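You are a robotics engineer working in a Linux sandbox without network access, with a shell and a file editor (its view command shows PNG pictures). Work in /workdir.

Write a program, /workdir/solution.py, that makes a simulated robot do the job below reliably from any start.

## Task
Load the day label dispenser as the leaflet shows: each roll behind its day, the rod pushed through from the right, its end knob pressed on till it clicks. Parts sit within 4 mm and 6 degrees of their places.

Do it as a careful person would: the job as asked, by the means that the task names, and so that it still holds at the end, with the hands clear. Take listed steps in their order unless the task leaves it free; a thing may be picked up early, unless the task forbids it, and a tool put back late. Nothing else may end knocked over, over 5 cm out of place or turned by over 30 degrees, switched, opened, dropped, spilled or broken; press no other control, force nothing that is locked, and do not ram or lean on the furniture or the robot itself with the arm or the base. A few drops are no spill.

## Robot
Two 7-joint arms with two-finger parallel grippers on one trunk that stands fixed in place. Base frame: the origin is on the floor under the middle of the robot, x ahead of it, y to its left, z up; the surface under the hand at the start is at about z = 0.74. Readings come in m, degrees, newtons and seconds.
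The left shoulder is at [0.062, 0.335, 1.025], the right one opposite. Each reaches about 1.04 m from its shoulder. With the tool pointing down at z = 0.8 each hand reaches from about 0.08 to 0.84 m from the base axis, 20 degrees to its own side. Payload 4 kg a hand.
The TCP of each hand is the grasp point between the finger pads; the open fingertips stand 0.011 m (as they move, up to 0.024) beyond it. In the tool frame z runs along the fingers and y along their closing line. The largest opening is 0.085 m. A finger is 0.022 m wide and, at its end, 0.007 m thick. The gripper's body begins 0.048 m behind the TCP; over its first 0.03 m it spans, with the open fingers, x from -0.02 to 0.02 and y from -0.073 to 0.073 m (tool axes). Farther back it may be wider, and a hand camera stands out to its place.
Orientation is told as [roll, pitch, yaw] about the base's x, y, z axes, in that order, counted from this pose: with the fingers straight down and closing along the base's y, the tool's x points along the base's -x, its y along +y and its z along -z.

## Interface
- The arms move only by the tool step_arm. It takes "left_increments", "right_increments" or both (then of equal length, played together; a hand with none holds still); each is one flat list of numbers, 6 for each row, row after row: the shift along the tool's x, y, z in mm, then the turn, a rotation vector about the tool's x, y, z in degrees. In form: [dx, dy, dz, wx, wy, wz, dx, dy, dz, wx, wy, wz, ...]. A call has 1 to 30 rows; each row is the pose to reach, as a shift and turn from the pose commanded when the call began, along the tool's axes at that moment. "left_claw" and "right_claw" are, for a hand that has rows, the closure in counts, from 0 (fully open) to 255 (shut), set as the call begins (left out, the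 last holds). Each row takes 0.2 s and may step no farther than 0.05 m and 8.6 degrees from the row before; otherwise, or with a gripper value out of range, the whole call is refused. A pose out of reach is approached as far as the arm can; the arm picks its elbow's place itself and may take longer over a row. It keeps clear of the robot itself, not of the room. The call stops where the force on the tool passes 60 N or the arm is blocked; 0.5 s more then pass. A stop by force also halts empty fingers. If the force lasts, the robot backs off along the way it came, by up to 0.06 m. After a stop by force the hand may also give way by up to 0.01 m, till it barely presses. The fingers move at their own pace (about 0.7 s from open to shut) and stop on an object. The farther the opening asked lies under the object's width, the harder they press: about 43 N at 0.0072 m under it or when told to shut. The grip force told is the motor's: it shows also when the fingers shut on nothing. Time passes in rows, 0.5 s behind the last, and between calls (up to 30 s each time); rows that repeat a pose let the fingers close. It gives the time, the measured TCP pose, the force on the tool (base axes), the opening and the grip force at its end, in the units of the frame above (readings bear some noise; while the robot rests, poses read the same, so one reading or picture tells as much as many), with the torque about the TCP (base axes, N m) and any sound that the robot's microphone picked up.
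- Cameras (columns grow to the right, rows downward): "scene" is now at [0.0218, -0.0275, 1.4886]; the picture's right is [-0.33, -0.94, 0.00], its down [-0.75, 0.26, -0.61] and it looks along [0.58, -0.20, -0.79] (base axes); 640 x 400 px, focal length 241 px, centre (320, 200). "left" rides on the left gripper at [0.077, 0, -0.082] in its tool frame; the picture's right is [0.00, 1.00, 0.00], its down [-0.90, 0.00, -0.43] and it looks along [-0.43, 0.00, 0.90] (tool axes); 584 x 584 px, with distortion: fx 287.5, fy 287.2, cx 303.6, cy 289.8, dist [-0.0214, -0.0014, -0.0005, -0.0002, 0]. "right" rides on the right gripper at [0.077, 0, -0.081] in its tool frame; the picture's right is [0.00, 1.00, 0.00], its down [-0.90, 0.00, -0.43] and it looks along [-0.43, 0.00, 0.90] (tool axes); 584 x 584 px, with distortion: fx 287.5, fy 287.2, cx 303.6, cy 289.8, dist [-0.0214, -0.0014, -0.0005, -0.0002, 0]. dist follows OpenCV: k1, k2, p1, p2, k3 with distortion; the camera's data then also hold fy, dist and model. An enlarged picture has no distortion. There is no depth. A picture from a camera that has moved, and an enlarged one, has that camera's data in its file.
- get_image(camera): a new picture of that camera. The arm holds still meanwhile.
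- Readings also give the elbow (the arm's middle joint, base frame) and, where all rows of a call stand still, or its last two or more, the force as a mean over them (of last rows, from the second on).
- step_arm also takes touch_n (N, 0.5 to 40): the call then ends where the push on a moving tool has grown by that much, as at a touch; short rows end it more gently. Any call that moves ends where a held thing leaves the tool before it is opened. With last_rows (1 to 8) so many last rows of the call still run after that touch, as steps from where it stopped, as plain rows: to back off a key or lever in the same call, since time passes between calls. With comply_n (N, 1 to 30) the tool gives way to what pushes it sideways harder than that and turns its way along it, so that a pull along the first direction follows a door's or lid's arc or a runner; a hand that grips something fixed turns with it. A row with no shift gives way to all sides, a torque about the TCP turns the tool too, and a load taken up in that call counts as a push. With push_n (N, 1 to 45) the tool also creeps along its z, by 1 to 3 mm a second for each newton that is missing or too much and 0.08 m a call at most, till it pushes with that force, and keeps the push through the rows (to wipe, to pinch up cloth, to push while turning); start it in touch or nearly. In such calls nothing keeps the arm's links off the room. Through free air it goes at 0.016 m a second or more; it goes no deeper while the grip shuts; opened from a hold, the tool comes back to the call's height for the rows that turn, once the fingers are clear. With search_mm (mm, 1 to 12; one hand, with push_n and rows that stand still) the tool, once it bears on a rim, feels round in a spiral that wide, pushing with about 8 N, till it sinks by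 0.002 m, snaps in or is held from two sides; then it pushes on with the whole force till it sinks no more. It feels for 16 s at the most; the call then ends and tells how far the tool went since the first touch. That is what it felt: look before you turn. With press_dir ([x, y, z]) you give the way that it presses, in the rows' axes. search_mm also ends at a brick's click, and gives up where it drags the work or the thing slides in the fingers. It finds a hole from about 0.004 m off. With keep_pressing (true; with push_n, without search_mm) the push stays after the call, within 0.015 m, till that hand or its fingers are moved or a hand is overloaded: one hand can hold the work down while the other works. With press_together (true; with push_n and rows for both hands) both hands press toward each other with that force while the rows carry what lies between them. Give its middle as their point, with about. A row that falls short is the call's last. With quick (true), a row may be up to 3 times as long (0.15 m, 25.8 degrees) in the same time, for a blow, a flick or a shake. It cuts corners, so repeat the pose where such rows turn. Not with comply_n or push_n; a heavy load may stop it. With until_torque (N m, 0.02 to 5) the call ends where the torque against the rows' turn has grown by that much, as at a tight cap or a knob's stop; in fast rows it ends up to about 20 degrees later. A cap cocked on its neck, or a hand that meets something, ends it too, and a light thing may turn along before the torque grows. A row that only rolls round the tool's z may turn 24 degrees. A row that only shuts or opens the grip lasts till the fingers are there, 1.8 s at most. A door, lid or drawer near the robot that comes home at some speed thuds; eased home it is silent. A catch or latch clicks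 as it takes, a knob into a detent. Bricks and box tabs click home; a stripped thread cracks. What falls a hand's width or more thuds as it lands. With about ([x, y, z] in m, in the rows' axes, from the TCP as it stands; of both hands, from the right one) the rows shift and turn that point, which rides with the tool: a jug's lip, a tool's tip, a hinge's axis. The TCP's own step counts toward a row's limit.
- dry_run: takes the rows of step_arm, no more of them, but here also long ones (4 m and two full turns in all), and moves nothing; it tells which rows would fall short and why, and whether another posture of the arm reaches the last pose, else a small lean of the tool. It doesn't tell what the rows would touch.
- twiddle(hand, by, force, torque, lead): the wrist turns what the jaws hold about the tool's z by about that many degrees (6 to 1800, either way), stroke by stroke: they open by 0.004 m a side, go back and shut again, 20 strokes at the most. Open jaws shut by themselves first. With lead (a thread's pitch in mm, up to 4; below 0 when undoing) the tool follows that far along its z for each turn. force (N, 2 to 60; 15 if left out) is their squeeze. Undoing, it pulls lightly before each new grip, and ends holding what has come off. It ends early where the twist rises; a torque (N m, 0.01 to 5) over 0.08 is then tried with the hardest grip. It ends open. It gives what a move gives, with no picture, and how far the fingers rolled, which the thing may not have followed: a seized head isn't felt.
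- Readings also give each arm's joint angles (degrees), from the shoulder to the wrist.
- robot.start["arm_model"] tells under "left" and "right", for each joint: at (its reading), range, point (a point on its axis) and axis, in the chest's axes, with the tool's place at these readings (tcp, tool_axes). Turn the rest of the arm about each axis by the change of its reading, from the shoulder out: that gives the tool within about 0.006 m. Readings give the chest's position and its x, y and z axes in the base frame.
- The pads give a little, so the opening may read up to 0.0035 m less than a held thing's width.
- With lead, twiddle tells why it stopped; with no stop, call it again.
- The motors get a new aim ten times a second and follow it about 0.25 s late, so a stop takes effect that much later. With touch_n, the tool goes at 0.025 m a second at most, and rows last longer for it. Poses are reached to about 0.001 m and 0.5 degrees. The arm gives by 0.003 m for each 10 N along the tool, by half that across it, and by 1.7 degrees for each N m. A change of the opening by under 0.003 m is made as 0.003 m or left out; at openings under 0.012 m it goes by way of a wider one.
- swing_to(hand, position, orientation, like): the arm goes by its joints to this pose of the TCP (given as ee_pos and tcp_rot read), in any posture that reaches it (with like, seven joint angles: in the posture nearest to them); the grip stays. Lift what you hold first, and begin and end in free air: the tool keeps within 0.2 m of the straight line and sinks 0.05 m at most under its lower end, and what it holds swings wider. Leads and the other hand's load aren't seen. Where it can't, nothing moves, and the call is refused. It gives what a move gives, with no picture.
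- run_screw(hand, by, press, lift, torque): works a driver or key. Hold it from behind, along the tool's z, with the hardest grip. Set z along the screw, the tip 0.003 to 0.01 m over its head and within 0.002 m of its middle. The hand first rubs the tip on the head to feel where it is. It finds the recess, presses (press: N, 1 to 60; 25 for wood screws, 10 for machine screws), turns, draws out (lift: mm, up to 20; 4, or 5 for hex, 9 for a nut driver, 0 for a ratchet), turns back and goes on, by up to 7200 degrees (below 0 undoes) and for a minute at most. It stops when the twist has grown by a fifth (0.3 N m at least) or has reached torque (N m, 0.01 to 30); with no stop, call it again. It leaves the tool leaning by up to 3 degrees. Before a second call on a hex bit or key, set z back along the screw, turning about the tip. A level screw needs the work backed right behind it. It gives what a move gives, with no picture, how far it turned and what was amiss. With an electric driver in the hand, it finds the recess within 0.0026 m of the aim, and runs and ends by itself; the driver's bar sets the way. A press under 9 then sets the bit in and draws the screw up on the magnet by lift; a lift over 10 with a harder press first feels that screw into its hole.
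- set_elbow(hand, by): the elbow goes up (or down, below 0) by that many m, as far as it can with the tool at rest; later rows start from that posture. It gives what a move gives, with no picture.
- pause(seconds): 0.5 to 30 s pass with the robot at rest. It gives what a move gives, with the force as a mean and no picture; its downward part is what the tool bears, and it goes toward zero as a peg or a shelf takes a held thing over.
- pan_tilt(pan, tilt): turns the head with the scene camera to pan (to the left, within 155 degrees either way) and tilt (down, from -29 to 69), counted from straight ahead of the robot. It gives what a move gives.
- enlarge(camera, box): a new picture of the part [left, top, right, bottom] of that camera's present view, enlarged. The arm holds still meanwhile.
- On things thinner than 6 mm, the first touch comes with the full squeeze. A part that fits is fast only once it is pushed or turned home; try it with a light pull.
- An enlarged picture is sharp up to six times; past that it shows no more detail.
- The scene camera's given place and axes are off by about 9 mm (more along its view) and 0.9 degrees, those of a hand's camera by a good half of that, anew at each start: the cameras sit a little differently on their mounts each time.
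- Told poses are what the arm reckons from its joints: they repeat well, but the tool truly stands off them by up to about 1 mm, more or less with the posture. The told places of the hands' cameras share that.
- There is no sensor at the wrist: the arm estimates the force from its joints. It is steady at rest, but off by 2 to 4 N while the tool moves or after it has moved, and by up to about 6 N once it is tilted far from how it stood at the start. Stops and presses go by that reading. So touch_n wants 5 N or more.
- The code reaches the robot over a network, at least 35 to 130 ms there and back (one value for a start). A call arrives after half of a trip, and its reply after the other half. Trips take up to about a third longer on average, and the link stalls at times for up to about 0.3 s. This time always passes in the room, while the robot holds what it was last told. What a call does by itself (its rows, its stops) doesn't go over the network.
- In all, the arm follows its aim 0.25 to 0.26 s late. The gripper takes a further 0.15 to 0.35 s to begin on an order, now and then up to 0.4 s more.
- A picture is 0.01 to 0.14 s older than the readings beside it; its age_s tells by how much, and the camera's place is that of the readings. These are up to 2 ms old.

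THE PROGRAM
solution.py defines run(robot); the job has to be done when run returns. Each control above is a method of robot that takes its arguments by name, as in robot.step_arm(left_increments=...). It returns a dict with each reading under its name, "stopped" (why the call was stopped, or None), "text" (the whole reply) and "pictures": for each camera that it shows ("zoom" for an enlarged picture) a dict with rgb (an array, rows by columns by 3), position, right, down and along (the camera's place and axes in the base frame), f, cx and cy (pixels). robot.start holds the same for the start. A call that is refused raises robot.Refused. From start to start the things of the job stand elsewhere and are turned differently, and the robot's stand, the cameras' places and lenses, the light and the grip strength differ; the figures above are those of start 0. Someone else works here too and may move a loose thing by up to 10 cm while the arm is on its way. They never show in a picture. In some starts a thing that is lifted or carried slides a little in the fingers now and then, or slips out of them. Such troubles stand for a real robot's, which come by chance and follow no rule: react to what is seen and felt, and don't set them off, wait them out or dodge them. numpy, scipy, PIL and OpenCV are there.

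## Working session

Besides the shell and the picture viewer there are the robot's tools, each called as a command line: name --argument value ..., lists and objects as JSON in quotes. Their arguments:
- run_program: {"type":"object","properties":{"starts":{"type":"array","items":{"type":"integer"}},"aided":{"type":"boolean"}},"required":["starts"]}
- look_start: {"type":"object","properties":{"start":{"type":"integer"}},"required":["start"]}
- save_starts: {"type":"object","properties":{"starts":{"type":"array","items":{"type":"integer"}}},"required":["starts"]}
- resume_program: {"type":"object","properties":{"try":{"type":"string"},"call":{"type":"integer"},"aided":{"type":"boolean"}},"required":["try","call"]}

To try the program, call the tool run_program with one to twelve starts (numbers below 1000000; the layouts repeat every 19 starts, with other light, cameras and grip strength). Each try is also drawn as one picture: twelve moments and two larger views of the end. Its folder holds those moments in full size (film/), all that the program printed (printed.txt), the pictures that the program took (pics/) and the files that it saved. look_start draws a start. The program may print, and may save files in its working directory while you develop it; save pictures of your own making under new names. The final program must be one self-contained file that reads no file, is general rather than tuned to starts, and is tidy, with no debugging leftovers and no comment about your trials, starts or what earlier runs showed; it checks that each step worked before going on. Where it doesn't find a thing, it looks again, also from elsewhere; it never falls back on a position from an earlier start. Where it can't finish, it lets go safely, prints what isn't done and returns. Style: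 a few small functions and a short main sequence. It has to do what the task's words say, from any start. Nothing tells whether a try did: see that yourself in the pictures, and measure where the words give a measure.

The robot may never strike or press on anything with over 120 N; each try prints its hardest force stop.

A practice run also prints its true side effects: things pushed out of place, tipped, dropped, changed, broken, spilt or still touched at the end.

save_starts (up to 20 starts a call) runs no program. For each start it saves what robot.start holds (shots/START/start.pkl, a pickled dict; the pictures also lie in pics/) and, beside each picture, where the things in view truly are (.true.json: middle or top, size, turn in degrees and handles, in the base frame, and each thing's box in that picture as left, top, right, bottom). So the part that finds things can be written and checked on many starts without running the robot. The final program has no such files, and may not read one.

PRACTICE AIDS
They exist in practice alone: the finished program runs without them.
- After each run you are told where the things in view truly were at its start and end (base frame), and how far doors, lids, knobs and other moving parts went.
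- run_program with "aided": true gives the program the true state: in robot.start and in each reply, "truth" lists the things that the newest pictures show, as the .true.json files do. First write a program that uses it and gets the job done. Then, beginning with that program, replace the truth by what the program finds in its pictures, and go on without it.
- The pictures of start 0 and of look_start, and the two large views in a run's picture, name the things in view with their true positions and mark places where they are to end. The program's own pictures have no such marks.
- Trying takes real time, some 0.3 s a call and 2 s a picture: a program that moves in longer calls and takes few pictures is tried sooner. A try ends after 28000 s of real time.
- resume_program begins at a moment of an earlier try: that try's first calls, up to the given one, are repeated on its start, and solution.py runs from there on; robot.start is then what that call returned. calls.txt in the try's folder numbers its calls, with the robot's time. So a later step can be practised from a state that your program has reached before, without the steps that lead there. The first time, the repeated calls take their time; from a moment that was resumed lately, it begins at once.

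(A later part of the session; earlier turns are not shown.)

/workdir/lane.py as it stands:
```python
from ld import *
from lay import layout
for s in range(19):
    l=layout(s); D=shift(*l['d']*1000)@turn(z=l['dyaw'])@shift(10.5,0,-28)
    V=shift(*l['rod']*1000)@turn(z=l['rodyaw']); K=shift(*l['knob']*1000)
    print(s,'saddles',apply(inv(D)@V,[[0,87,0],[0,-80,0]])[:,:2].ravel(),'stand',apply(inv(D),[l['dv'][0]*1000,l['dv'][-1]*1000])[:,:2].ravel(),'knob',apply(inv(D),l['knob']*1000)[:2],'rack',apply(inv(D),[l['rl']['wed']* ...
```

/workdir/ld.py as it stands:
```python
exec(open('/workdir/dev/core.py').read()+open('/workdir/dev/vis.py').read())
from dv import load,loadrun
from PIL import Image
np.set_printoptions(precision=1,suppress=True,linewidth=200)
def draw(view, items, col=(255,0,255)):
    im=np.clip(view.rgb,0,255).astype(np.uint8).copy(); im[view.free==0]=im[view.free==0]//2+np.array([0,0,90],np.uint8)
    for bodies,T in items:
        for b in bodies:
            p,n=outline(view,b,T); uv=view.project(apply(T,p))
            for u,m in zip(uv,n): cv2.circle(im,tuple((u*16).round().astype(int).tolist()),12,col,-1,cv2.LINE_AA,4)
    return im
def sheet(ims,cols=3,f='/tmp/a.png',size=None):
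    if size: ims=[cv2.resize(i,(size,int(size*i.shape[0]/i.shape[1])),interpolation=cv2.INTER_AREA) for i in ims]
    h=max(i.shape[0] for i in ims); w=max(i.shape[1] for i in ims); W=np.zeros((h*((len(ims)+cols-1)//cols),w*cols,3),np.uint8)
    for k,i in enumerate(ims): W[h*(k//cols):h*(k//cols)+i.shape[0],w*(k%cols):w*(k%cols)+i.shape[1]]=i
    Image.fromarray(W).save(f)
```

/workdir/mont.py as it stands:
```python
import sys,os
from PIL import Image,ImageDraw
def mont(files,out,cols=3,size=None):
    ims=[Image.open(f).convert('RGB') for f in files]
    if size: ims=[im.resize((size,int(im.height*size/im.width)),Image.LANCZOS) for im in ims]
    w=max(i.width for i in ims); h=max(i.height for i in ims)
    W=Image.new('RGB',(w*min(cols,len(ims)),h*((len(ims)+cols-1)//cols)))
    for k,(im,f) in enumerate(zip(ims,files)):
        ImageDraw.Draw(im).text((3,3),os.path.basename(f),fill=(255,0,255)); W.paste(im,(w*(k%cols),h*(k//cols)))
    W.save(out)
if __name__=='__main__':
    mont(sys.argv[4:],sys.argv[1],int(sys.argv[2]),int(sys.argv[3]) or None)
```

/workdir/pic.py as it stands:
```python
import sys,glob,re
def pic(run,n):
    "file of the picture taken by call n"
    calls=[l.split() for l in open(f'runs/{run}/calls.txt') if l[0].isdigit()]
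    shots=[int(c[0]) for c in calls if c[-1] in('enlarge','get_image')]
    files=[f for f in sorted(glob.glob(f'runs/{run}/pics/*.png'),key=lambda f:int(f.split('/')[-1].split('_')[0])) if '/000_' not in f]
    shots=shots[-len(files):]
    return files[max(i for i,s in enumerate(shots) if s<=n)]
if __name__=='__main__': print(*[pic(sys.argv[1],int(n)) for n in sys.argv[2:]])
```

```bash
cd /workdir && cut -c1-200 runs/020_start9/log.txt | tail -50; echo; cut -c1-220 runs/020_start7/log.txt | tail -50
```

```text
410 stray Thursday roll 0.62 [401.2 209.0 765.6 141.2 -13.1 -58.4]
414 stray Thursday roll 0.66 [420.6 190.6 782.0 26.0 78.8 -98.0]
417 hover Thursday roll left 51 52.5 0.64 [418.9 190.6 785.3 -29.8 30.3 -90.2] [0.04 -3.3 1.7 -1.11 0.99 -2.9]
419 reach Thursday roll [0.16 1.8 -17.9 0.64 0.88 0.75]
423 sight right 1.00 [545.4 175.0 739.8 0.00 0.00 -5.0]
426 hover Thursday roll right 51 61.8 0.41 [414.5 180.9 796.5 -23.2 37.4 -88.6] [10.0 -9.8 6.6 -0.83 6.4 4.0]
431 stray Thursday roll 0.99 [401.3 210.5 773.8 176.7 -2.7 32.8]
432 stray Thursday roll 1.00 [401.2 210.6 772.8 -0.81 -57.2 -1.6]
433 stray Thursday roll 0.60 [414.9 224.0 785.0 60.9 70.5 -75.6]
434 stray Thursday roll 0.98 [546.4 170.9 766.7 3.2 85.3 -5.6]
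434 no grip Thursday roll [546.4 170.9 766.7 3.2 85.3 -5.6]
437 stray Thursday roll 1.00 [402.1 210.8 775.7 -0.75 -76.4 -2.7]
438 stray Thursday roll 1.00 [402.5 210.7 776.2 44.1 -2.5 172.4]
439 stray Thursday roll 0.56 [413.0 222.8 774.2 78.7 114.9 -82.5]
440 stray Thursday roll 0.78 [435.9 206.6 812.4 7.1 -36.8 -6.4]
444 stray Thursday roll 0.92 [400.7 212.6 772.0 -0.24 -14.2 -1.6]
445 stray Thursday roll 0.57 [402.0 199.6 775.5 -143.3 48.5 -76.0]
446 stray Thursday roll 0.54 [414.7 204.6 767.8 -139.7 17.5 -28.0]
447 stray Thursday roll 0.54 [395.0 208.2 760.8 3.3 -85.0 -31.3]
448 spot Thursday roll 0.82 [414.9 195.3 794.5 4.5 0.86 -4.5]
451 sight left 1.00 [546.1 174.5 740.1 0.00 0.00 -5.0]
453 hover Thursday roll left 51 31.8 0.51 [409.7 200.5 792.1 7.0 3.1 -9.6] [-5.6 4.5 -2.8 2.4 3.2 -5.2]
456 stray Thursday roll 0.98 [401.4 210.4 774.8 2.8 135.3 0.24]
457 stray Thursday roll 0.84 [399.7 213.5 755.3 -70.4 -12.0 157.2]
458 stray Thursday roll 0.63 [411.9 196.5 794.7 -102.3 128.2 42.1]
459 stray Thursday roll 0.99 [401.4 210.4 775.1 1.5 32.5 -1.5]
463 stray Thursday roll 0.87 [401.0 211.6 772.6 -60.5 0.95 167.9]
464 stray Thursday roll 0.46 [393.3 221.4 756.1 -31.8 80.0 -55.2]
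465 stray Thursday roll 0.62 [405.6 199.4 773.0 22.2 102.0 24.6]
466 stray Thursday roll 0.60 [402.4 211.7 770.0 -141.8 1.29 -104.5]
467 spot Thursday roll 0.51 [414.4 172.8 779.3 6.3 7.8 -92.0]
471 stray Thursday roll 0.85 [401.7 211.4 773.3 -0.93 -57.8 -1.7]
472 stray Thursday roll 0.67 [405.5 213.6 772.8 -5.7 24.7 -2.1]
473 stray Thursday roll 0.51 [399.0 201.3 761.5 -113.4 106.6 6.4]
474 stray Thursday roll 0.58 [416.3 223.2 777.7 62.9 112.2 -73.8]
475 spot Thursday roll 0.55 [414.5 224.4 782.9 7.5 -3.3 77.6]
478 stray Thursday roll 0.94 [401.6 211.2 775.1 9.2 -0.12 178.1]
479 stray Thursday roll 0.87 [400.2 209.8 767.8 164.3 -2.2 72.8]
480 stray Thursday roll 0.91 [401.3 209.9 768.5 -172.2 2.9 50.4]
481 stray Thursday roll 0.98 [401.6 211.5 774.7 -1.9 -67.3 -0.71]
485 stray Thursday roll 0.51 [417.2 201.8 764.8 -79.7 128.6 63.2]
486 stray Thursday roll 0.75 [416.4 209.4 774.7 75.4 -31.4 53.7]
487 stray Thursday roll 0.54 [426.4 194.0 776.4 -71.9 44.3 -140.5]
488 stray Thursday roll 0.56 [400.6 212.9 770.0 1.13 -177.8 -6.4]
489 spot Thursday roll 0.56 [406.3 213.1 771.2 4.7 10.0 -16.3]
490 spot Thursday roll 0.58 [415.8 171.9 777.8 1.26 9.2 -90.9]
491 spot Thursday roll 0.99 [402.4 209.6 775.4 1.15 -3.0 -2.4]
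495 stray Thursday roll 0.64 [423.2 215.7 769.9 28.2 -116.7 16.3]
496 stray Thursday roll 0.77 [418.2 225.1 769.7 -128.5 -81.4 9.5]
496 no grip Thursday roll [418.2 225.1 769.7 -128.5 -81.4 9.5]

100 hover divider 3 left 3 16.5 0.99 [593.4 -153.7 815.0 0.00 0.00 10.8] [-0.02 1.37 -1.39 0.00 0.00 -0.64]
102 reach divider 3 [0.74 -0.04 0.06 0.03 0.30 -0.19]
103 grip 2.8
105 STOP step_arm stopped in row 11 (left hand): the held thing left the tool; the commanded pose is now the measured one
105 SOUND heard: thud
105 TRUE divider 3 off [15.2 89.9 -91.1] at [639.0 236.0 788.0] -111.0 0 0.00
107 check divider 3 0.00 [-2.2 0.91 17.2 -0.12 -0.00 1.9]
110 stray divider 3 0.88 [605.0 -12.1 738.9 -9.5 -124.6 120.4]
112 hover divider 3 left 65 120.8 0.91 [605.1 -12.3 740.2 -10.0 -124.6 121.4] [-0.05 -1.26 0.13 0.41 -0.32 0.78]
114 reach divider 3 [-0.11 -0.53 0.42 -0.05 -0.11 -0.02]
115 grip 65.1
118 held divider 3 0.78 65.1 [0.85 -1.8 -1.36 1.6 -0.05 -0.31]
121 pass 190.8 3 False 1.00 [-1.10 1.39 2.5 0.86 6.3 2.6]
123 reach divider 3 [-0.00 -0.52 -0.02 0.17 0.09 -0.08]
124 grip 2.8
131 pass 123.7 3 True 1.00 [2.3 -0.61 -2.1 0.05 1.11 -0.27]
133 reach divider 3 [0.60 -0.27 0.20 -0.11 -0.11 0.01]
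134 grip 2.8
139 sight left 1.00 [623.1 194.4 740.2 0.00 0.00 -20.6]
141 strip 0.84 [-2.7 0.17 -0.06 0.00 0.00 -0.11]
142 doubt 0.74 [1.40 0.86 -0.00 -0.52 -0.00 0.00]
144 held divider 3 0.84 3.2 [0.80 -0.00 -0.83 0.00 -0.39 0.00]
145 held divider 3 0.83 3.2 [0.80 0.86 0.00 -0.52 0.00 0.00]
149 hop [0 0] -0.43
150 lower divider 3 -0.41 [0.28 0.13 -0.41 0.19 -0.00 -0.06]
154 check divider 3 1.00 [-0.64 0.43 0.08 -0.04 -0.00 0.02]
156 sight left 1.00 [623.5 194.6 740.5 0.00 0.00 -20.6]
158 hover divider 4 left 3 28.9 0.96 [601.3 -194.0 814.0 0.00 0.00 11.1] [-0.31 4.9 1.9 0.00 0.00 -1.5]
160 reach divider 4 [0.32 -0.34 1.02 -0.13 -0.10 -0.21]
161 grip 2.8
163 STOP step_arm stopped in row 4 (left hand): the held thing left the tool; the commanded pose is now the measured one
163 TRUE divider 4 off [5.4 -94.7 -95.7] at [609.0 -236.0 786.0] -79.0 0 0.00
165 check divider 4 0.00 [-3.4 -2.4 9.9 0.03 -0.00 -0.73]
169 stray divider 4 0.93 [665.6 -128.6 751.6 -82.3 37.0 -3.7]
171 hover divider 4 right 76 138.6 0.85 [664.7 -127.6 751.9 -85.4 34.3 -5.0] [-1.26 0.18 0.55 -2.3 -0.81 -3.2]
173 reach divider 4 [0.00 -0.14 -8.1 -0.26 -0.14 -0.03]
176 hover divider 4 right 76 143.2 0.87 [665.9 -127.9 749.9 -85.7 41.8 0.72] [1.8 1.5 0.32 -2.9 1.7 7.8]
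178 reach divider 4 [0.11 0.22 -10.5 0.06 0.13 0.02]
181 hover divider 4 right 76 165.6 0.89 [665.5 -128.7 752.4 -82.4 36.9 -4.0] [-1.10 -2.1 -1.14 5.1 -1.02 -4.8]
183 reach divider 4 [0.47 0.87 -20.9 -0.19 -0.01 0.05]
186 hover divider 4 right 76 178.3 0.81 [664.7 -127.7 751.6 -86.1 34.0 -4.9] [-0.76 1.16 0.49 -2.8 -1.04 -3.2]
188 hover divider 4 right 65 146.7 0.80 [666.0 -128.8 754.3 -80.4 35.9 -5.0] [0.76 -3.1 -0.59 5.1 0.84 2.5]
190 hover divider 4 right 76 141.0 0.81 [666.6 -128.6 751.4 -83.0 43.9 2.8] [1.39 2.5 0.33 -5.8 1.47 8.8]
192 reach divider 4 [-0.45 -0.25 -6.3 -0.28 -0.09 -0.05]
195 hover divider 4 right 76 187.0 0.88 [665.0 -128.3 751.9 -83.0 36.2 -4.1] [-1.6 0.45 -0.40 3.1 -1.31 -8.7]
197 hover divider 4 right 65 161.5 0.83 [665.8 -128.4 752.7 -82.0 36.4 -4.4] [0.47 -1.06 0.26 1.00 0.17 0.22]
199 reach divider 4 [-0.52 0.77 0.10 -0.29 0.02 0.07]
200 grip 57.7
204 hover divider 4 right 76 185.5 0.83 [666.4 -129.6 752.2 -81.9 37.4 -4.9] [1.17 -0.01 -0.83 0.07 0.97 0.19]
206 reach divider 4 [-0.04 -0.97 -21.9 0.27 -0.12 -0.22]
```

```bash
cd /workdir && cut -c1-200 runs/020_start6/log.txt | tail -32; echo;  grep -E "spot|check|no grip|doubt" runs/020_start9/log.txt | cut -c1-200 | head -42; echo; grep -E "spot|check" runs/020_start7/log.txt | cut -c1-200 | head
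```

```text
352 grip 50.8
355 strip 1.00 [-0.05 0.09 -0.05 0.00 0.00 0.06]
356 held Sunday roll 1.00 50.8 [0.29 -0.77 -0.11 0.02 0.00 -0.07]
360 hop [0 0] 0.02
361 lower Sunday roll 0.02 [0.34 0.02 10.5 0.01 0.10 0.31]
365 check Sunday roll 0.89 [0.25 -0.16 -0.13 -0.15 -0.00 -0.32]
368 sight right 1.00 [554.5 112.7 740.0 0.00 0.00 -7.8]
370 hover rod right 23 53.0 0.27 [421.9 139.6 757.3 -3.0 -2.8 -3.9] [2.0 1.6 0.91 -0.66 -2.9 -0.05]
374 spot rod 0.29 [556.3 280.9 750.7 -16.0 11.5 -61.1]
375 spot rod 0.36 [555.6 272.4 773.8 -5.9 -6.4 -108.5]
376 spot rod 0.41 [326.0 -49.8 776.9 7.9 -5.0 -2.8]
380 spot rod 0.88 [714.6 -237.3 762.8 -1.15 -9.3 8.7]
382 hover rod right 23 30.2 0.88 [713.3 -235.9 766.7 -1.6 -19.8 9.3] [-1.04 1.50 4.0 -1.21 -19.6 0.53]
384 reach rod [0.27 0.09 1.03 -0.35 -0.12 -0.13]
385 grip 22.9
386 TRUE rod off [-0.77 0.55 7.2] at [694.0 -117.0 787.0] -172.0 90 22.9
390 reach dispenser [-0.43 -0.14 0.26 -0.10 -0.10 0.12]
391 grip 73.9
392 held rod 0.89 22.9 [0.09 0.04 -0.47 3.1 -0.00 0.01]
393 bush 1.00 [0.07 -0.00 -0.09 0.00 0.00 -0.00]
397 rod [0 0] -0.15
405 spot knob 1.00 [563.5 305.5 759.6 0.00 0.00 2.9]
407 sight left 1.00 [554.5 116.4 741.3 0.00 0.00 -7.7]
409 hover knob left 24 5.6 1.00 [563.1 304.7 761.4 0.00 0.00 2.6] [-0.44 -0.79 1.7 0.00 0.00 -0.30]
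411 reach knob [0.27 0.27 -0.52 -0.10 0.10 0.15]
412 grip 23.5
417 reach rod [-0.17 0.54 0.18 0.07 -0.00 0.19]
418 grip 22.4
419 held knob 1.00 23.5 [0.18 0.47 0.61 0.69 0.02 0.20]
421 touch [0 0] 0.47
431 SOUND heard: snap
431 press 10 True

46 spot rod 0.84 [655.7 -167.5 766.0 0.00 0.00 -6.1]
70 check divider 1 0.96 [0.14 0.01 -0.22 -0.21 -0.00 0.02]
90 check divider 2 0.96 [-0.15 0.49 -0.40 -0.14 -0.00 -0.46]
110 check divider 3 0.99 [-0.35 0.31 -0.27 -0.16 -0.00 -0.14]
131 check divider 4 0.97 [0.03 -0.17 -0.34 0.00 -0.00 0.12]
151 check divider 5 0.97 [0.24 0.19 -0.50 0.03 -0.00 -0.14]
171 check divider 6 0.94 [-0.27 -0.11 1.9 0.14 0.00 -0.22]
175 spot Monday roll 0.90 [401.8 266.7 772.5 0.00 0.00 -1.08]
176 spot Tuesday roll 0.97 [397.4 98.8 773.9 0.00 0.00 -0.62]
177 spot Wednesday roll 0.98 [404.5 434.9 773.2 0.00 0.00 -2.2]
178 spot Thursday roll 1.00 [398.7 154.6 773.4 0.00 0.00 -0.88]
179 spot Friday roll 0.95 [401.3 378.1 770.1 0.00 0.00 -0.66]
180 spot Saturday roll 0.98 [400.7 210.9 773.7 0.00 0.00 -0.86]
181 spot Sunday roll 0.68 [518.8 15.7 773.1 0.00 0.00 -5.7]
182 spot Sunday roll 0.74 [520.2 7.4 774.0 0.00 0.00 1.9]
202 check Monday roll 1.00 [0.09 -0.56 0.65 -0.27 0.00 -1.26]
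222 check Tuesday roll 0.92 [-0.11 0.90 2.5 0.58 -0.00 -0.60]
242 check Wednesday roll 0.98 [0.16 1.6 2.2 0.83 0.00 -0.09]
262 check Thursday roll 0.99 [0.47 2.2 14.5 -0.97 0.00 -0.21]
276 spot Thursday roll 0.56 [413.6 173.7 777.5 -0.13 11.7 -94.6]
284 spot Thursday roll 0.49 [410.6 222.0 774.4 -1.6 7.3 78.2]
298 spot Thursday roll 0.58 [406.3 201.2 777.7 6.7 -0.52 -16.0]
303 no grip Thursday roll [424.3 219.2 770.4 -54.2 -23.9 -157.4]
317 spot Thursday roll 0.54 [412.9 173.1 778.3 -3.1 5.6 -96.1]
325 spot Thursday roll 0.54 [398.4 213.8 765.4 2.3 2.4 -43.4]
339 spot Thursday roll 0.51 [403.2 205.4 773.6 5.3 -0.74 -14.7]
362 no grip Thursday roll [408.8 203.9 764.1 25.2 -29.4 -16.4]
377 spot Thursday roll 0.83 [412.3 199.7 791.3 4.0 -1.8 -3.9]
396 spot Thursday roll 0.52 [409.1 179.8 768.5 -11.9 -2.5 -94.4]
404 spot Thursday roll 0.57 [412.2 223.7 777.6 6.7 -2.6 78.3]
434 no grip Thursday roll [546.4 170.9 766.7 3.2 85.3 -5.6]
448 spot Thursday roll 0.82 [414.9 195.3 794.5 4.5 0.86 -4.5]
467 spot Thursday roll 0.51 [414.4 172.8 779.3 6.3 7.8 -92.0]
475 spot Thursday roll 0.55 [414.5 224.4 782.9 7.5 -3.3 77.6]
489 spot Thursday roll 0.56 [406.3 213.1 771.2 4.7 10.0 -16.3]
490 spot Thursday roll 0.58 [415.8 171.9 777.8 1.26 9.2 -90.9]
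491 spot Thursday roll 0.99 [402.4 209.6 775.4 1.15 -3.0 -2.4]
496 no grip Thursday roll [418.2 225.1 769.7 -128.5 -81.4 9.5]

46 spot rod 0.57 [753.3 -179.7 766.6 0.00 0.00 -32.7]
47 spot rod 0.42 [641.3 -265.9 769.2 0.00 0.00 9.2]
48 spot rod 0.53 [444.8 272.1 766.3 0.00 0.00 -14.9]
49 spot rod 0.69 [427.7 350.7 769.4 0.00 0.00 1.6]
52 spot rod 0.92 [759.9 -181.9 764.5 0.00 0.00 -4.3]
76 check divider 1 1.00 [0.95 0.21 -0.42 -0.02 -0.00 0.15]
96 check divider 2 1.00 [-0.42 0.65 -0.29 -0.03 0.00 0.01]
107 check divider 3 0.00 [-2.2 0.91 17.2 -0.12 -0.00 1.9]
154 check divider 3 1.00 [-0.64 0.43 0.08 -0.04 -0.00 0.02]
165 check divider 4 0.00 [-3.4 -2.4 9.9 0.03 -0.00 -0.73]
```

```bash
cd /workdir && grep -n "def " old/job_v1.py old/vis_v1.py && sed -n '/def find_rolls/,/^def [a-z_]*(.*):$/p' old/vis_v1.py | head -60
```

```text
old/job_v1.py:16:    def corners(self, T):
old/job_v1.py:20:def all_parts():
old/job_v1.py:26:def grasp(hand, part, lean):
old/job_v1.py:36:def least_lean(hand, part, *poses):
old/job_v1.py:41:def forward(T):
old/job_v1.py:54:    def __init__(self, robot):
old/job_v1.py:61:    def call(self, hand):
old/job_v1.py:68:    def overlook(self, hands, first=None):
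old/job_v1.py:76:    def seek_dispenser(self, hands):
old/job_v1.py:85:    def sight(self, hand, spin=180):
old/job_v1.py:97:    def calibrate(self, hand):
old/job_v1.py:108:        def misses(v):
old/job_v1.py:120:    def prepare(self):
old/job_v1.py:138:    def spot_dividers(self, hand, view, parts):
old/job_v1.py:149:    def spot(self, hand, view, part):
old/job_v1.py:166:    def seek(self, wanted, hands, first=None):
old/job_v1.py:183:    def pick(self, part, hands):
old/job_v1.py:215:    def regard(self, hand):
old/job_v1.py:233:    def seat_for(self, hand, part, *also):
old/job_v1.py:241:    def release(self, hand):
old/job_v1.py:246:    def lower(self, hand, part):
old/job_v1.py:272:    def load(self, part):
old/job_v1.py:281:    def thread(self):
old/job_v1.py:303:    def cap(self):
old/job_v1.py:325:    def pinch(self, way, distance):
old/job_v1.py:335:def run(robot):
old/vis_v1.py:5:def box(xs, ys, zs):
old/vis_v1.py:9:def lathe(*rings):
old/vis_v1.py:14:def bay(i):
old/vis_v1.py:18:def tips(width):
old/vis_v1.py:23:def gripper(width):
old/vis_v1.py:48:    def __init__(self, picture, mount=np.eye(4)):
old/vis_v1.py:60:    def project(self, points, pose=None):
old/vis_v1.py:69:    def without(self, bodies, T=np.eye(4)):
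old/vis_v1.py:77:    def shows(self, uv):
old/vis_v1.py:80:    def sample(self, uv):
old/vis_v1.py:84:def outline(view, body, T):
old/vis_v1.py:97:def match(view, bodies, T, reach, sign):
old/vis_v1.py:120:def fit(view, bodies, T, slack, reaches=(4, 2.5, 1.5, 1), sign=0):
old/vis_v1.py:127:        def misses(values):
old/vis_v1.py:132:        def cost(values):
old/vis_v1.py:141:def best(fits):
old/vis_v1.py:145:def contrast(view, bodies, T, reach, sign):
old/vis_v1.py:150:def best_fit(view, bodies, guesses, slack, sign=0):
old/vis_v1.py:159:def plan(view, height):
old/vis_v1.py:174:def likeness(rgb, colour):
old/vis_v1.py:182:def patch(rgb, colour, width):
old/vis_v1.py:189:def peaks(maps, spots, yaws, count):
old/vis_v1.py:205:def fit_strip(view, T, slack=(5, 5, 1, 0, 0, 3)):
old/vis_v1.py:209:def find_dispenser(view, slack=(10, 10, 5, 1, 1, 5)):
old/vis_v1.py:215:def find_patches(view, colour, width, height):
old/vis_v1.py:219:def find_stand(view):
old/vis_v1.py:225:def day_at(view, T):
old/vis_v1.py:232:def fit_divider(view, guesses, slack):
old/vis_v1.py:239:def fit_held_divider(view, T):
old/vis_v1.py:248:def roll_from(view, T):
```

```bash
cd /workdir && sed -n 180,260p old/vis_v1.py; sed -n 136,182p old/job_v1.py; cat dv.py; python pic.py 020_start9 262 182;  python pic.py 020_start6 46 49 197 203; python pic.py 020_start7 46 171 186
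```

```text
def patch(rgb, colour, width):
    """How much of a colour lies in a patch of that width, less the most that lies in any patch next to it."""
    n = round(width / 2.5)
    like = cv2.GaussianBlur(likeness(rgb, colour), (0, 0), n / 4)
    return like - cv2.dilate(like, cv2.circle(np.zeros((2 * n + 1, 2 * n + 1), np.uint8), (n, n), n, 1))


def peaks(maps, spots, yaws, count):
    """The poses at which each spot lies highest on its map."""
    top, top_yaw = np.full(GRID.shape[:2], -9.0), np.zeros(GRID.shape[:2])
    for yaw in yaws:
        total = sum(cv2.warpAffine(image, np.array([[1, 0, -y], [0, 1, -x]]), image.shape[::-1])
                    for image, (x, y, _) in zip(maps, apply(turn(z=yaw), spots) / 2.5))
        top_yaw[total > top] = yaw
        top = np.maximum(top, total)
    found, highest = [], top.max()
    while len(found) < count and top.max() > 0.3 * highest:
        i, j = np.unravel_index(top.argmax(), top.shape)
        found.append(shift(*GRID[i, j], TABLE) @ turn(z=top_yaw[i, j]))
        cv2.circle(top, (int(j), int(i)), 5, -9, -1)
    return found


def fit_strip(view, T, slack=(5, 5, 1, 0, 0, 3)):
    return fit(view.without([TUB], T), STRIP, T, slack, (6, 4, 3, 2, 1), 1)


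def find_dispenser(view, slack=(10, 10, 5, 1, 1, 5)):
    rgb = plan(view, 10)
    maps = [cv2.blur(likeness(rgb, colour), (11, 11)) for colour in DAYS.values()]
    return best(fit_strip(view, T @ shift(51), slack) for T in peaks(maps, [[0, bay(i), 0] for i in range(7)], range(0, 360, 3), 4))


def find_patches(view, colour, width, height):
    return [T @ shift(z=height) for T in peaks([patch(plan(view, height), colour, width)], [[0, 0, 0]], [0], 4)]


def find_stand(view):
    dark = likeness(plan(view, 8), None)
    bar = cv2.blur(dark, (25, 25)) - cv2.blur(dark, (51, 51))
    return peaks([bar] * 7, [[0, y, 0] for y in range(-105, 106, 35)], range(-90, 90, 3), 1)


def day_at(view, T):
    """The day whose colour prevails on the roll at T."""
    near = norm(GRID - T[:2, 3], axis=2) < 13
    rgb = plan(view, T[2, 3] - TABLE + 12)[near][None]
    return max(DAYS, key=lambda day: likeness(rgb, DAYS[day]).sum())


def fit_divider(view, guesses, slack):
    """Like best_fit, but an empty place on the dark stand doesn't count."""
    T, support = best_fit(view, DIVIDER, guesses, slack, -1)
    face = view.sample(view.project(apply(T, box((-20, 20), [0], (-55, -45))))[None]).mean(2)
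    return T, support * (face.mean() > 0.38 * np.percentile(view.rgb, 80))


def fit_held_divider(view, T):
    """The camera sees a held divider edge-on: its sides, and its outermost corner against the dark dispenser."""
    T, support = fit(view, DIVIDER_EDGE, T, (0, 1, 0, 0.5, 0, 0), sign=-1)
    corner = -66 if apply(inv(T), view.pose[:3, 3])[0] > 32.5 else -8
    slides = np.arange(-15, 15, 0.1)
    level = view.sample(view.project(apply(T, box(32.3 + slides, [0], [corner])))[None])[0].mean(1)
    return T @ shift(slides[gaussian_filter1d(level, 2, order=1).argmin()]), support


def roll_from(view, T):
    """A roll with the rims of the face that it turns to the camera."""
    y = 12 * np.sign(apply(inv(T), view.pose[:3, 3])[1])
    return ROLL + [lathe((y, 25.8)), lathe((y, 14))]
    # ------------------------------------------------------------ finding

    def spot_dividers(self, hand, view, parts):
        for stand in find_stand(view):
            close = hand.survey(apply(stand, box((-35, 35), (-145, 145), (0, 84))))
            fits = [fit_divider(close, [stand @ shift(x, y + dy, 74) for x in (-14, -7, 0, 7) for dy in range(0, 42, 3)], LEVEL)
                    for y in range(-147, 147, 42)]
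            log('dividers', [(T, q) for T, q in fits])
            poses = sorted((T for T, support in fits if support > 0.55), key=lambda T: -T[1, 3])
            poses = [T for i, T in enumerate(poses) if not i or apart(T, poses[i - 1]) > 20]
            for part, T in zip(parts, poses):
                part.pose = T

    def spot(self, hand, view, part):
        colour, width, height, yaws = ((None, 24, 27, range(0, 360, 2)) if part is self.rod else
                                       (DAYS["Wednesday"], 24, 20, range(0, 360, 15)) if part is self.knob else
                                       (DAYS[part.name], 48, 33.5, range(-90, 90, 15)))
        for spot in find_patches(view, colour, width, height):
            T, _ = best_fit(view, part.bodies, [spot @ turn(z=yaw) for yaw in yaws], LEVEL)
            if part.bodies is ROLL and day_at(view, T) != part.name:
                continue
            close = hand.survey(np.r_[part.corners(T), part.corners(spot)])
            offsets = range(-12, 13, 4) if part.bodies is ROLL else [0]
            guesses = [T] + [spot @ shift(x, y) @ turn(z=yaw) for x in offsets for y in offsets for yaw in yaws if part is not self.rod]
            T, support = best_fit(close, part.bodies, guesses, LEVEL)
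            log('spot', part.name, support, T)
            if support > 0.72:
                part.pose = forward(T) if part.bodies is ROLL else T
                return

    def seek(self, wanted, hands, first=None):
        """Looks about until it knows where the wanted part is, and notes the others of its kind on the way."""
        for hand, view in self.overlook(hands, first):
            view = view.without(DISPENSER, self.base)
            kin = [part for part in self.waiting if part.bodies is wanted.bodies]
            if wanted.bodies is DIVIDER:
                self.spot_dividers(hand, view, kin)
            else:
                for part in kin:
                    if part.pose is None:
                        self.spot(hand, view, part)
            if wanted.pose is not None:
                return
        raise Unfinished(f"the {wanted.name} is nowhere to be seen")

    # ------------------------------------------------------------ handling

import numpy as np, cv2, json, glob, os
from PIL import Image
from scipy.spatial.transform import Rotation as Rot
from scipy.optimize import least_squares
from scipy.ndimage import map_coordinates
def load(f):
    f=f.replace('.png','').replace('.json','')
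    d=json.load(open(f+'.json')); d={k:(np.array(v) if isinstance(v,list) else v) for k,v in d.items()}
    d['rgb']=np.array(Image.open(f+'.png').convert('RGB')); d['name']=os.path.basename(f); return d
def loadrun(run):
    out=[];cam=None
    for f in sorted(glob.glob(run+'/pics/*.png')):
        p=load(f); k=p['name'].split('_')[1]
        if k!='zoom': cam=k
        p['cam']=cam; out.append(p)
    return out
def campose(p,c=None):
    A=np.stack([p['right'],p['down'],p['along']],1); u,_,vt=np.linalg.svd(A); A=u@vt; o=p['position']
    if c is not None: o=o+A@c[:3]; A=A@Rot.from_rotvec(c[3:6]).as_matrix()
    return o,A
def proj(p,X,c=None):
    o,A=campose(p,c); q=(np.asarray(X)-o)@A; x=q[...,0]/q[...,2]; y=q[...,1]/q[...,2]
    if 'dist' in p:
        k1,k2,p1,p2,k3=p['dist']; r=x*x+y*y; s=1+r*(k1+r*(k2+r*k3))
        x,y=x*s+2*p1*x*y+p2*(r+2*x*x), y*s+p1*(r+2*y*y)+2*p2*x*y
    return np.stack([p['cx']-.5+p['f']*x,p['cy']-.5+p.get('fy',p['f'])*y],-1)
def ray(p,uv,c=None):
    o,A=campose(p,c); K=np.array([[p['f'],0,p['cx']-.5],[0,p.get('fy',p['f']),p['cy']-.5],[0,0,1]])
    n=cv2.undistortPoints(np.array(uv,float).reshape(-1,1,2),K,p.get('dist',np.zeros(5)).astype(float)).reshape(-1,2)
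    d=np.c_[n,np.ones(len(n))]@A.T; return o,d/np.linalg.norm(d,axis=1)[:,None]
def Rz(a): return Rot.from_euler('z',a).as_matrix()
def plane_img(p,o,ex,ey,xr,yr,res,c=None):
    xs=np.arange(xr[0],xr[1],res); ys=np.arange(yr[0],yr[1],res)
    X=np.asarray(o)+xs[None,:,None]*np.asarray(ex)+ys[:,None,None]*np.asarray(ey)
    uv=proj(p,X,c).astype(np.float32); return cv2.remap(p['rgb'],uv[...,0],uv[...,1],cv2.INTER_CUBIC)
runs/020_start9/pics/294_zoom.png runs/020_start9/pics/208_zoom.png
runs/020_start6/pics/058_zoom.png runs/020_start6/pics/061_zoom.png runs/020_start6/pics/223_zoom.png runs/020_start6/pics/230_zoom.png
runs/020_start7/pics/058_zoom.png runs/020_start7/pics/198_zoom.png runs/020_start7/pics/214_zoom.png
```

```bash
cd /workdir && python mont.py /tmp/a.png 3 480 $(python pic.py 020_start9 262 182) $(python pic.py 020_start6 46 197 203) $(python pic.py 020_start7 171) && ls runs/020_start6/pics | head -80 | tr '\n' ' '; head -c 1500 runs/020_start6/calls.txt
```

```text
000_left.json 000_left.png 000_right.json 000_right.png 000_scene.json 000_scene.png 002_left.json 002_left.png 004_right.json 004_right.png 010_zoom.json 010_zoom.png 013_zoom.json 013_zoom.png 015_zoom.json 015_zoom.png 017_zoom.json 017_zoom.png 020_zoom.json 020_zoom.png 022_zoom.json 022_zoom.png 025_zoom.json 025_zoom.png 027_zoom.json 027_zoom.png 030_zoom.json 030_zoom.png 034_zoom.json 034_zoom.png 037_zoom.json 037_zoom.png 039_zoom.json 039_zoom.png 041_zoom.json 041_zoom.png 044_zoom.json 044_zoom.png 046_zoom.json 046_zoom.png 049_zoom.json 049_zoom.png 051_zoom.json 051_zoom.png 054_zoom.json 054_zoom.png 057_right.json 057_right.png 058_zoom.json 058_zoom.png 060_right.json 060_right.png 061_zoom.json 061_zoom.png 065_left.json 065_left.png 066_zoom.json 066_zoom.png 067_zoom.json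 067_zoom.png 068_zoom.json 068_zoom.png 069_zoom.json 069_zoom.png 071_left.json 071_left.png 072_zoom.json 072_zoom.png 073_zoom.json 073_zoom.png 074_zoom.json 074_zoom.png 075_zoom.json 075_zoom.png 079_right.json 079_right.png 080_zoom.json 080_zoom.png 081_zoom.json 081_zoom.png 1 1.1 s pause
2 1.1 s get_image
3 2.2 s pause
4 2.2 s get_image
5 14.8 s swing_to
6 21.6 s swing_to
7 25.3 s step_arm
8 25.3 s enlarge
9 27.8 s step_arm
10 27.9 s enlarge
11 29.8 s step_arm
12 29.9 s enlarge
13 31.9 s step_arm
14 31.9 s enlarge
15 35.5 s step_arm
16 35.5 s enlarge
17 37.3 s step_arm
18 37.4 s enlarge
19 40.7 s step_arm
20 40.8 s enlarge
21 44.1 s step_arm
22 44.2 s enlarge
23 46.1 s step_arm
24 46.1 s enlarge
25 80.2 s step_arm
26 84.2 s step_arm
27 84.3 s enlarge
28 86.0 s step_arm
29 86.0 s enlarge
30 88.0 s step_arm
31 88.0 s enlarge
32 89.9 s step_arm
33 90.0 s enlarge
34 93.3 s step_arm
35 93.3 s enlarge
36 95.2 s step_arm
37 95.2 s enlarge
38 98.6 s step_arm
39 98.6 s enlarge
40 102.0 s step_arm
41 102.0 s enlarge
42 104.1 s step_arm
43 104.2 s enlarge
44 137.5 s step_arm
45 137.5 s get_image
46 138.1 s enlarge
47 139.3 s step_arm
48 139.3 s get_image
49 139.9 s enlarge
50 142.9 s step_arm
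51 145.2 s step_arm
52 145.2 s get_image
53 145.7 s enlarge
54 146.4 s enlarge
55 147.1 s enlarge
56 147.8 s enlarge
57 149.8 s step_arm
58 149.8 s get_image
59 150.5 s enlarge
60 151.0 s enlarge
61 151.6 s enlarge
62 152.0 s enlarge
63 154.2 s step_arm
64 157.3 s step_arm
65 157.5 s get_image
66 158.2 s enlarge
67 158.8 s enlarge
68 159.3 s enlarge
69 160.9 s step_arm
70 161.0 s get_image
71 161.5 s enlarge
72 165.5 s step_arm
73 168.4 s step_arm
74 168.4 s enlarge
75 171.1 s step_arm
76 171.2 s enlarge
77 172.2 s step_arm
78 174.1 s step_arm
79 175.5 s step_arm
80 1
```

View /tmp/a.png

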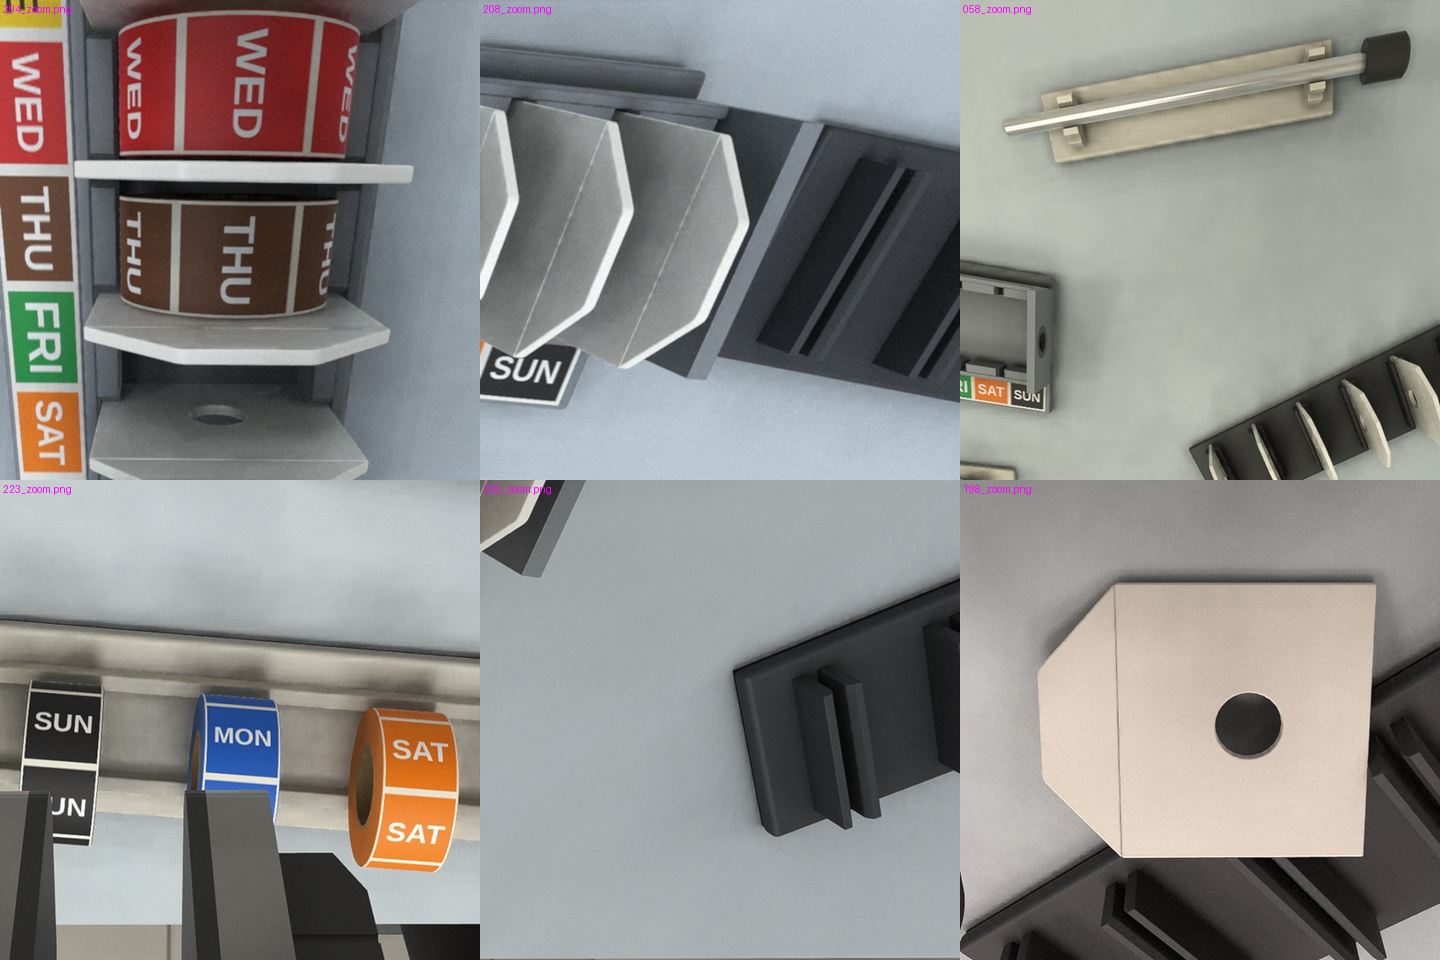

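```bash
cd /workdir && python mont.py /tmp/a.png 3 480 $(python pic.py 020_start9 174 45) $(python pic.py 020_start6 196 45) $(python pic.py 020_start7 45 168); python lane.py | head -25; cat lay.py
```

```text
0 saddles [ 138.1  -48.6  172.9 -211.9] stand [ -97.2 -264.7  -67.6 -473.1] knob [ 87.9 227.4] rack [-156.5  224.4 -172.1 -111.5]
1 saddles [  67.6 -184.8  158.6 -324.9] stand [ -12.6 -251.    -1.4 -460.7] knob [ 24.7 227.9] rack [-176.6  152.1 -117.4 -178.7]
2 saddles [ 125.8 -230.2  128.7 -397.2] stand [ -74.5 -193.6  -91.5 -402.8] knob [127.  165.4] rack [-162.4  223.4 -153.8 -112.7]
3 saddles [  11.5 -216.4   43.3 -380.4] stand [ -97.9 -220.2 -111.6 -429.8] knob [-89.2 161.4] rack [-233.7  202.3 -172.1 -127.7]
4 saddles [ 125.3 -177.2  168.6 -338.5] stand [ -40.8 -193.4   45.2 -384.6] knob [-68.4 295.1] rack [-193.1  251.  -161.8  -83.5]
5 saddles [  50.3 -270.8   -9.6 -426.7] stand [-103.7 -288.5 -147.5 -493.5] knob [-27.7 169.1] rack [-191.5  214.8 -170.  -120.8]
6 saddles [ 144.9 -125.7  193.7 -285.4] stand [ -95.8 -276.6   28.9 -445.9] knob [-17.1 190.9] rack [-175.9  285.8 -160.   -50.3]
7 saddles [ 200.3 -102.5  249.1 -262.2] stand [  51.1 -266.6  163.2 -444.2] knob [-79.  242.6] rack [-261.   186.6 -144.3 -128.5]
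8 saddles [   0.6 -262.8  -42.6 -424.1] stand [-215.6 -237.8 -135.8 -431.8] knob [104.4 207. ] rack [-140.   299.9 -207.4  -28.9]
9 saddles [ 142.9 -123.6  140.  -290.5] stand [  -6.2 -175.3  -24.1 -383.6] knob [ 22.9 226.8] rack [-160.7  247.9 -140.4  -87.7]
10 saddles [  65.4 -261.8   59.6 -428.7] stand [ -20.3 -222.8  -41.6 -432.2] knob [-36.7 225.1] rack [-179.7  283.1 -138.3  -49.6]
11 saddles [ 113.9 -204.8  171.  -361.8] stand [   4.3 -262.4  -54.5 -464.7] knob [ 40.8 244.6] rack [-204.   170.  -151.5 -161.9]
12 saddles [  95.4  -61.8  110.  -228.2] stand [-126.  -161.5  -94.  -369.1] knob [124.6 155.8] rack [-160.4  306.2 -181.7  -29.2]
13 saddles [  -7.4 -204.7   12.9 -370.4] stand [ -90.8 -161.5 -121.7 -369.4] knob [-44.3 262. ] rack [-165.3  326.  -165.4   -9.9]
14 saddles [  45.1 -180.5   42.2 -347.5] stand [-184.1 -126.3 -183.2 -335.5] knob [ 64.5 173.2] rack [-220.2  371.5 -180.7   38.1]
15 saddles [ 107.9 -193.5  145.4 -356.2] stand [ -73.1 -253.5   52.3 -421.5] knob [ -8.6 173.5] rack [-166.4  235.8 -139.3  -99.4]
16 saddles [ -67.2 -233.9 -174.5 -361.9] stand [-299.6  -47.3 -379.2 -241.8] knob [113.9 195.8] rack [ -62.7  321.1 -177.1    4.8]
17 saddles [ -18.5 -257.4   27.6 -417.9] stand [-110.5 -264.  -103.5 -474. ] knob [156.5 141. ] rack [-170.5  297.  -152.5  -38. ]
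18 saddles [ 127.4 -190.8   81.4 -351.3] stand [-106.4 -165.9 -136.3 -373.9] knob [150.3 266.7] rack [-158.1  356.4 -163.2   20.1]
import json,numpy as np
def things(s):
    T={}
    for c in ['scene','left','right']:
        for t in json.load(open(f'shots/{s}/pics/000_{c}.true.json'))['things']: T[(t['name'],tuple(t['centre']))]=t
    return list(T.values())
def layout(s):
    T=things(s); g=lambda n:[t for t in T if n in t['name']]
    d=g('label dispenser')[0]; yaw=(d['yaw']+90+90)%180-90
    dv=sorted(g('divider'),key=lambda t:-t['centre'][1])
    rl={t['name'][:3]:np.array(t['centre']) for t in g('label roll')}
    a=rl['wed']-rl['tue']; ry=np.degrees(np.arctan2(-a[0],a[1]))
    rod=g('rod')[0]; kn=g('knob')[0]
    return dict(d=np.array(d['centre']),dyaw=yaw,dv=[np.array(t['centre']) for t in dv],vyaw=dv[0]['yaw']+90,rl=rl,ryaw=ry,rod=np.array(rod['centre']),rodyaw=(rod['yaw']+90)%180-90,knob=np.array(kn['centre']),kyaw=kn['yaw'])
```

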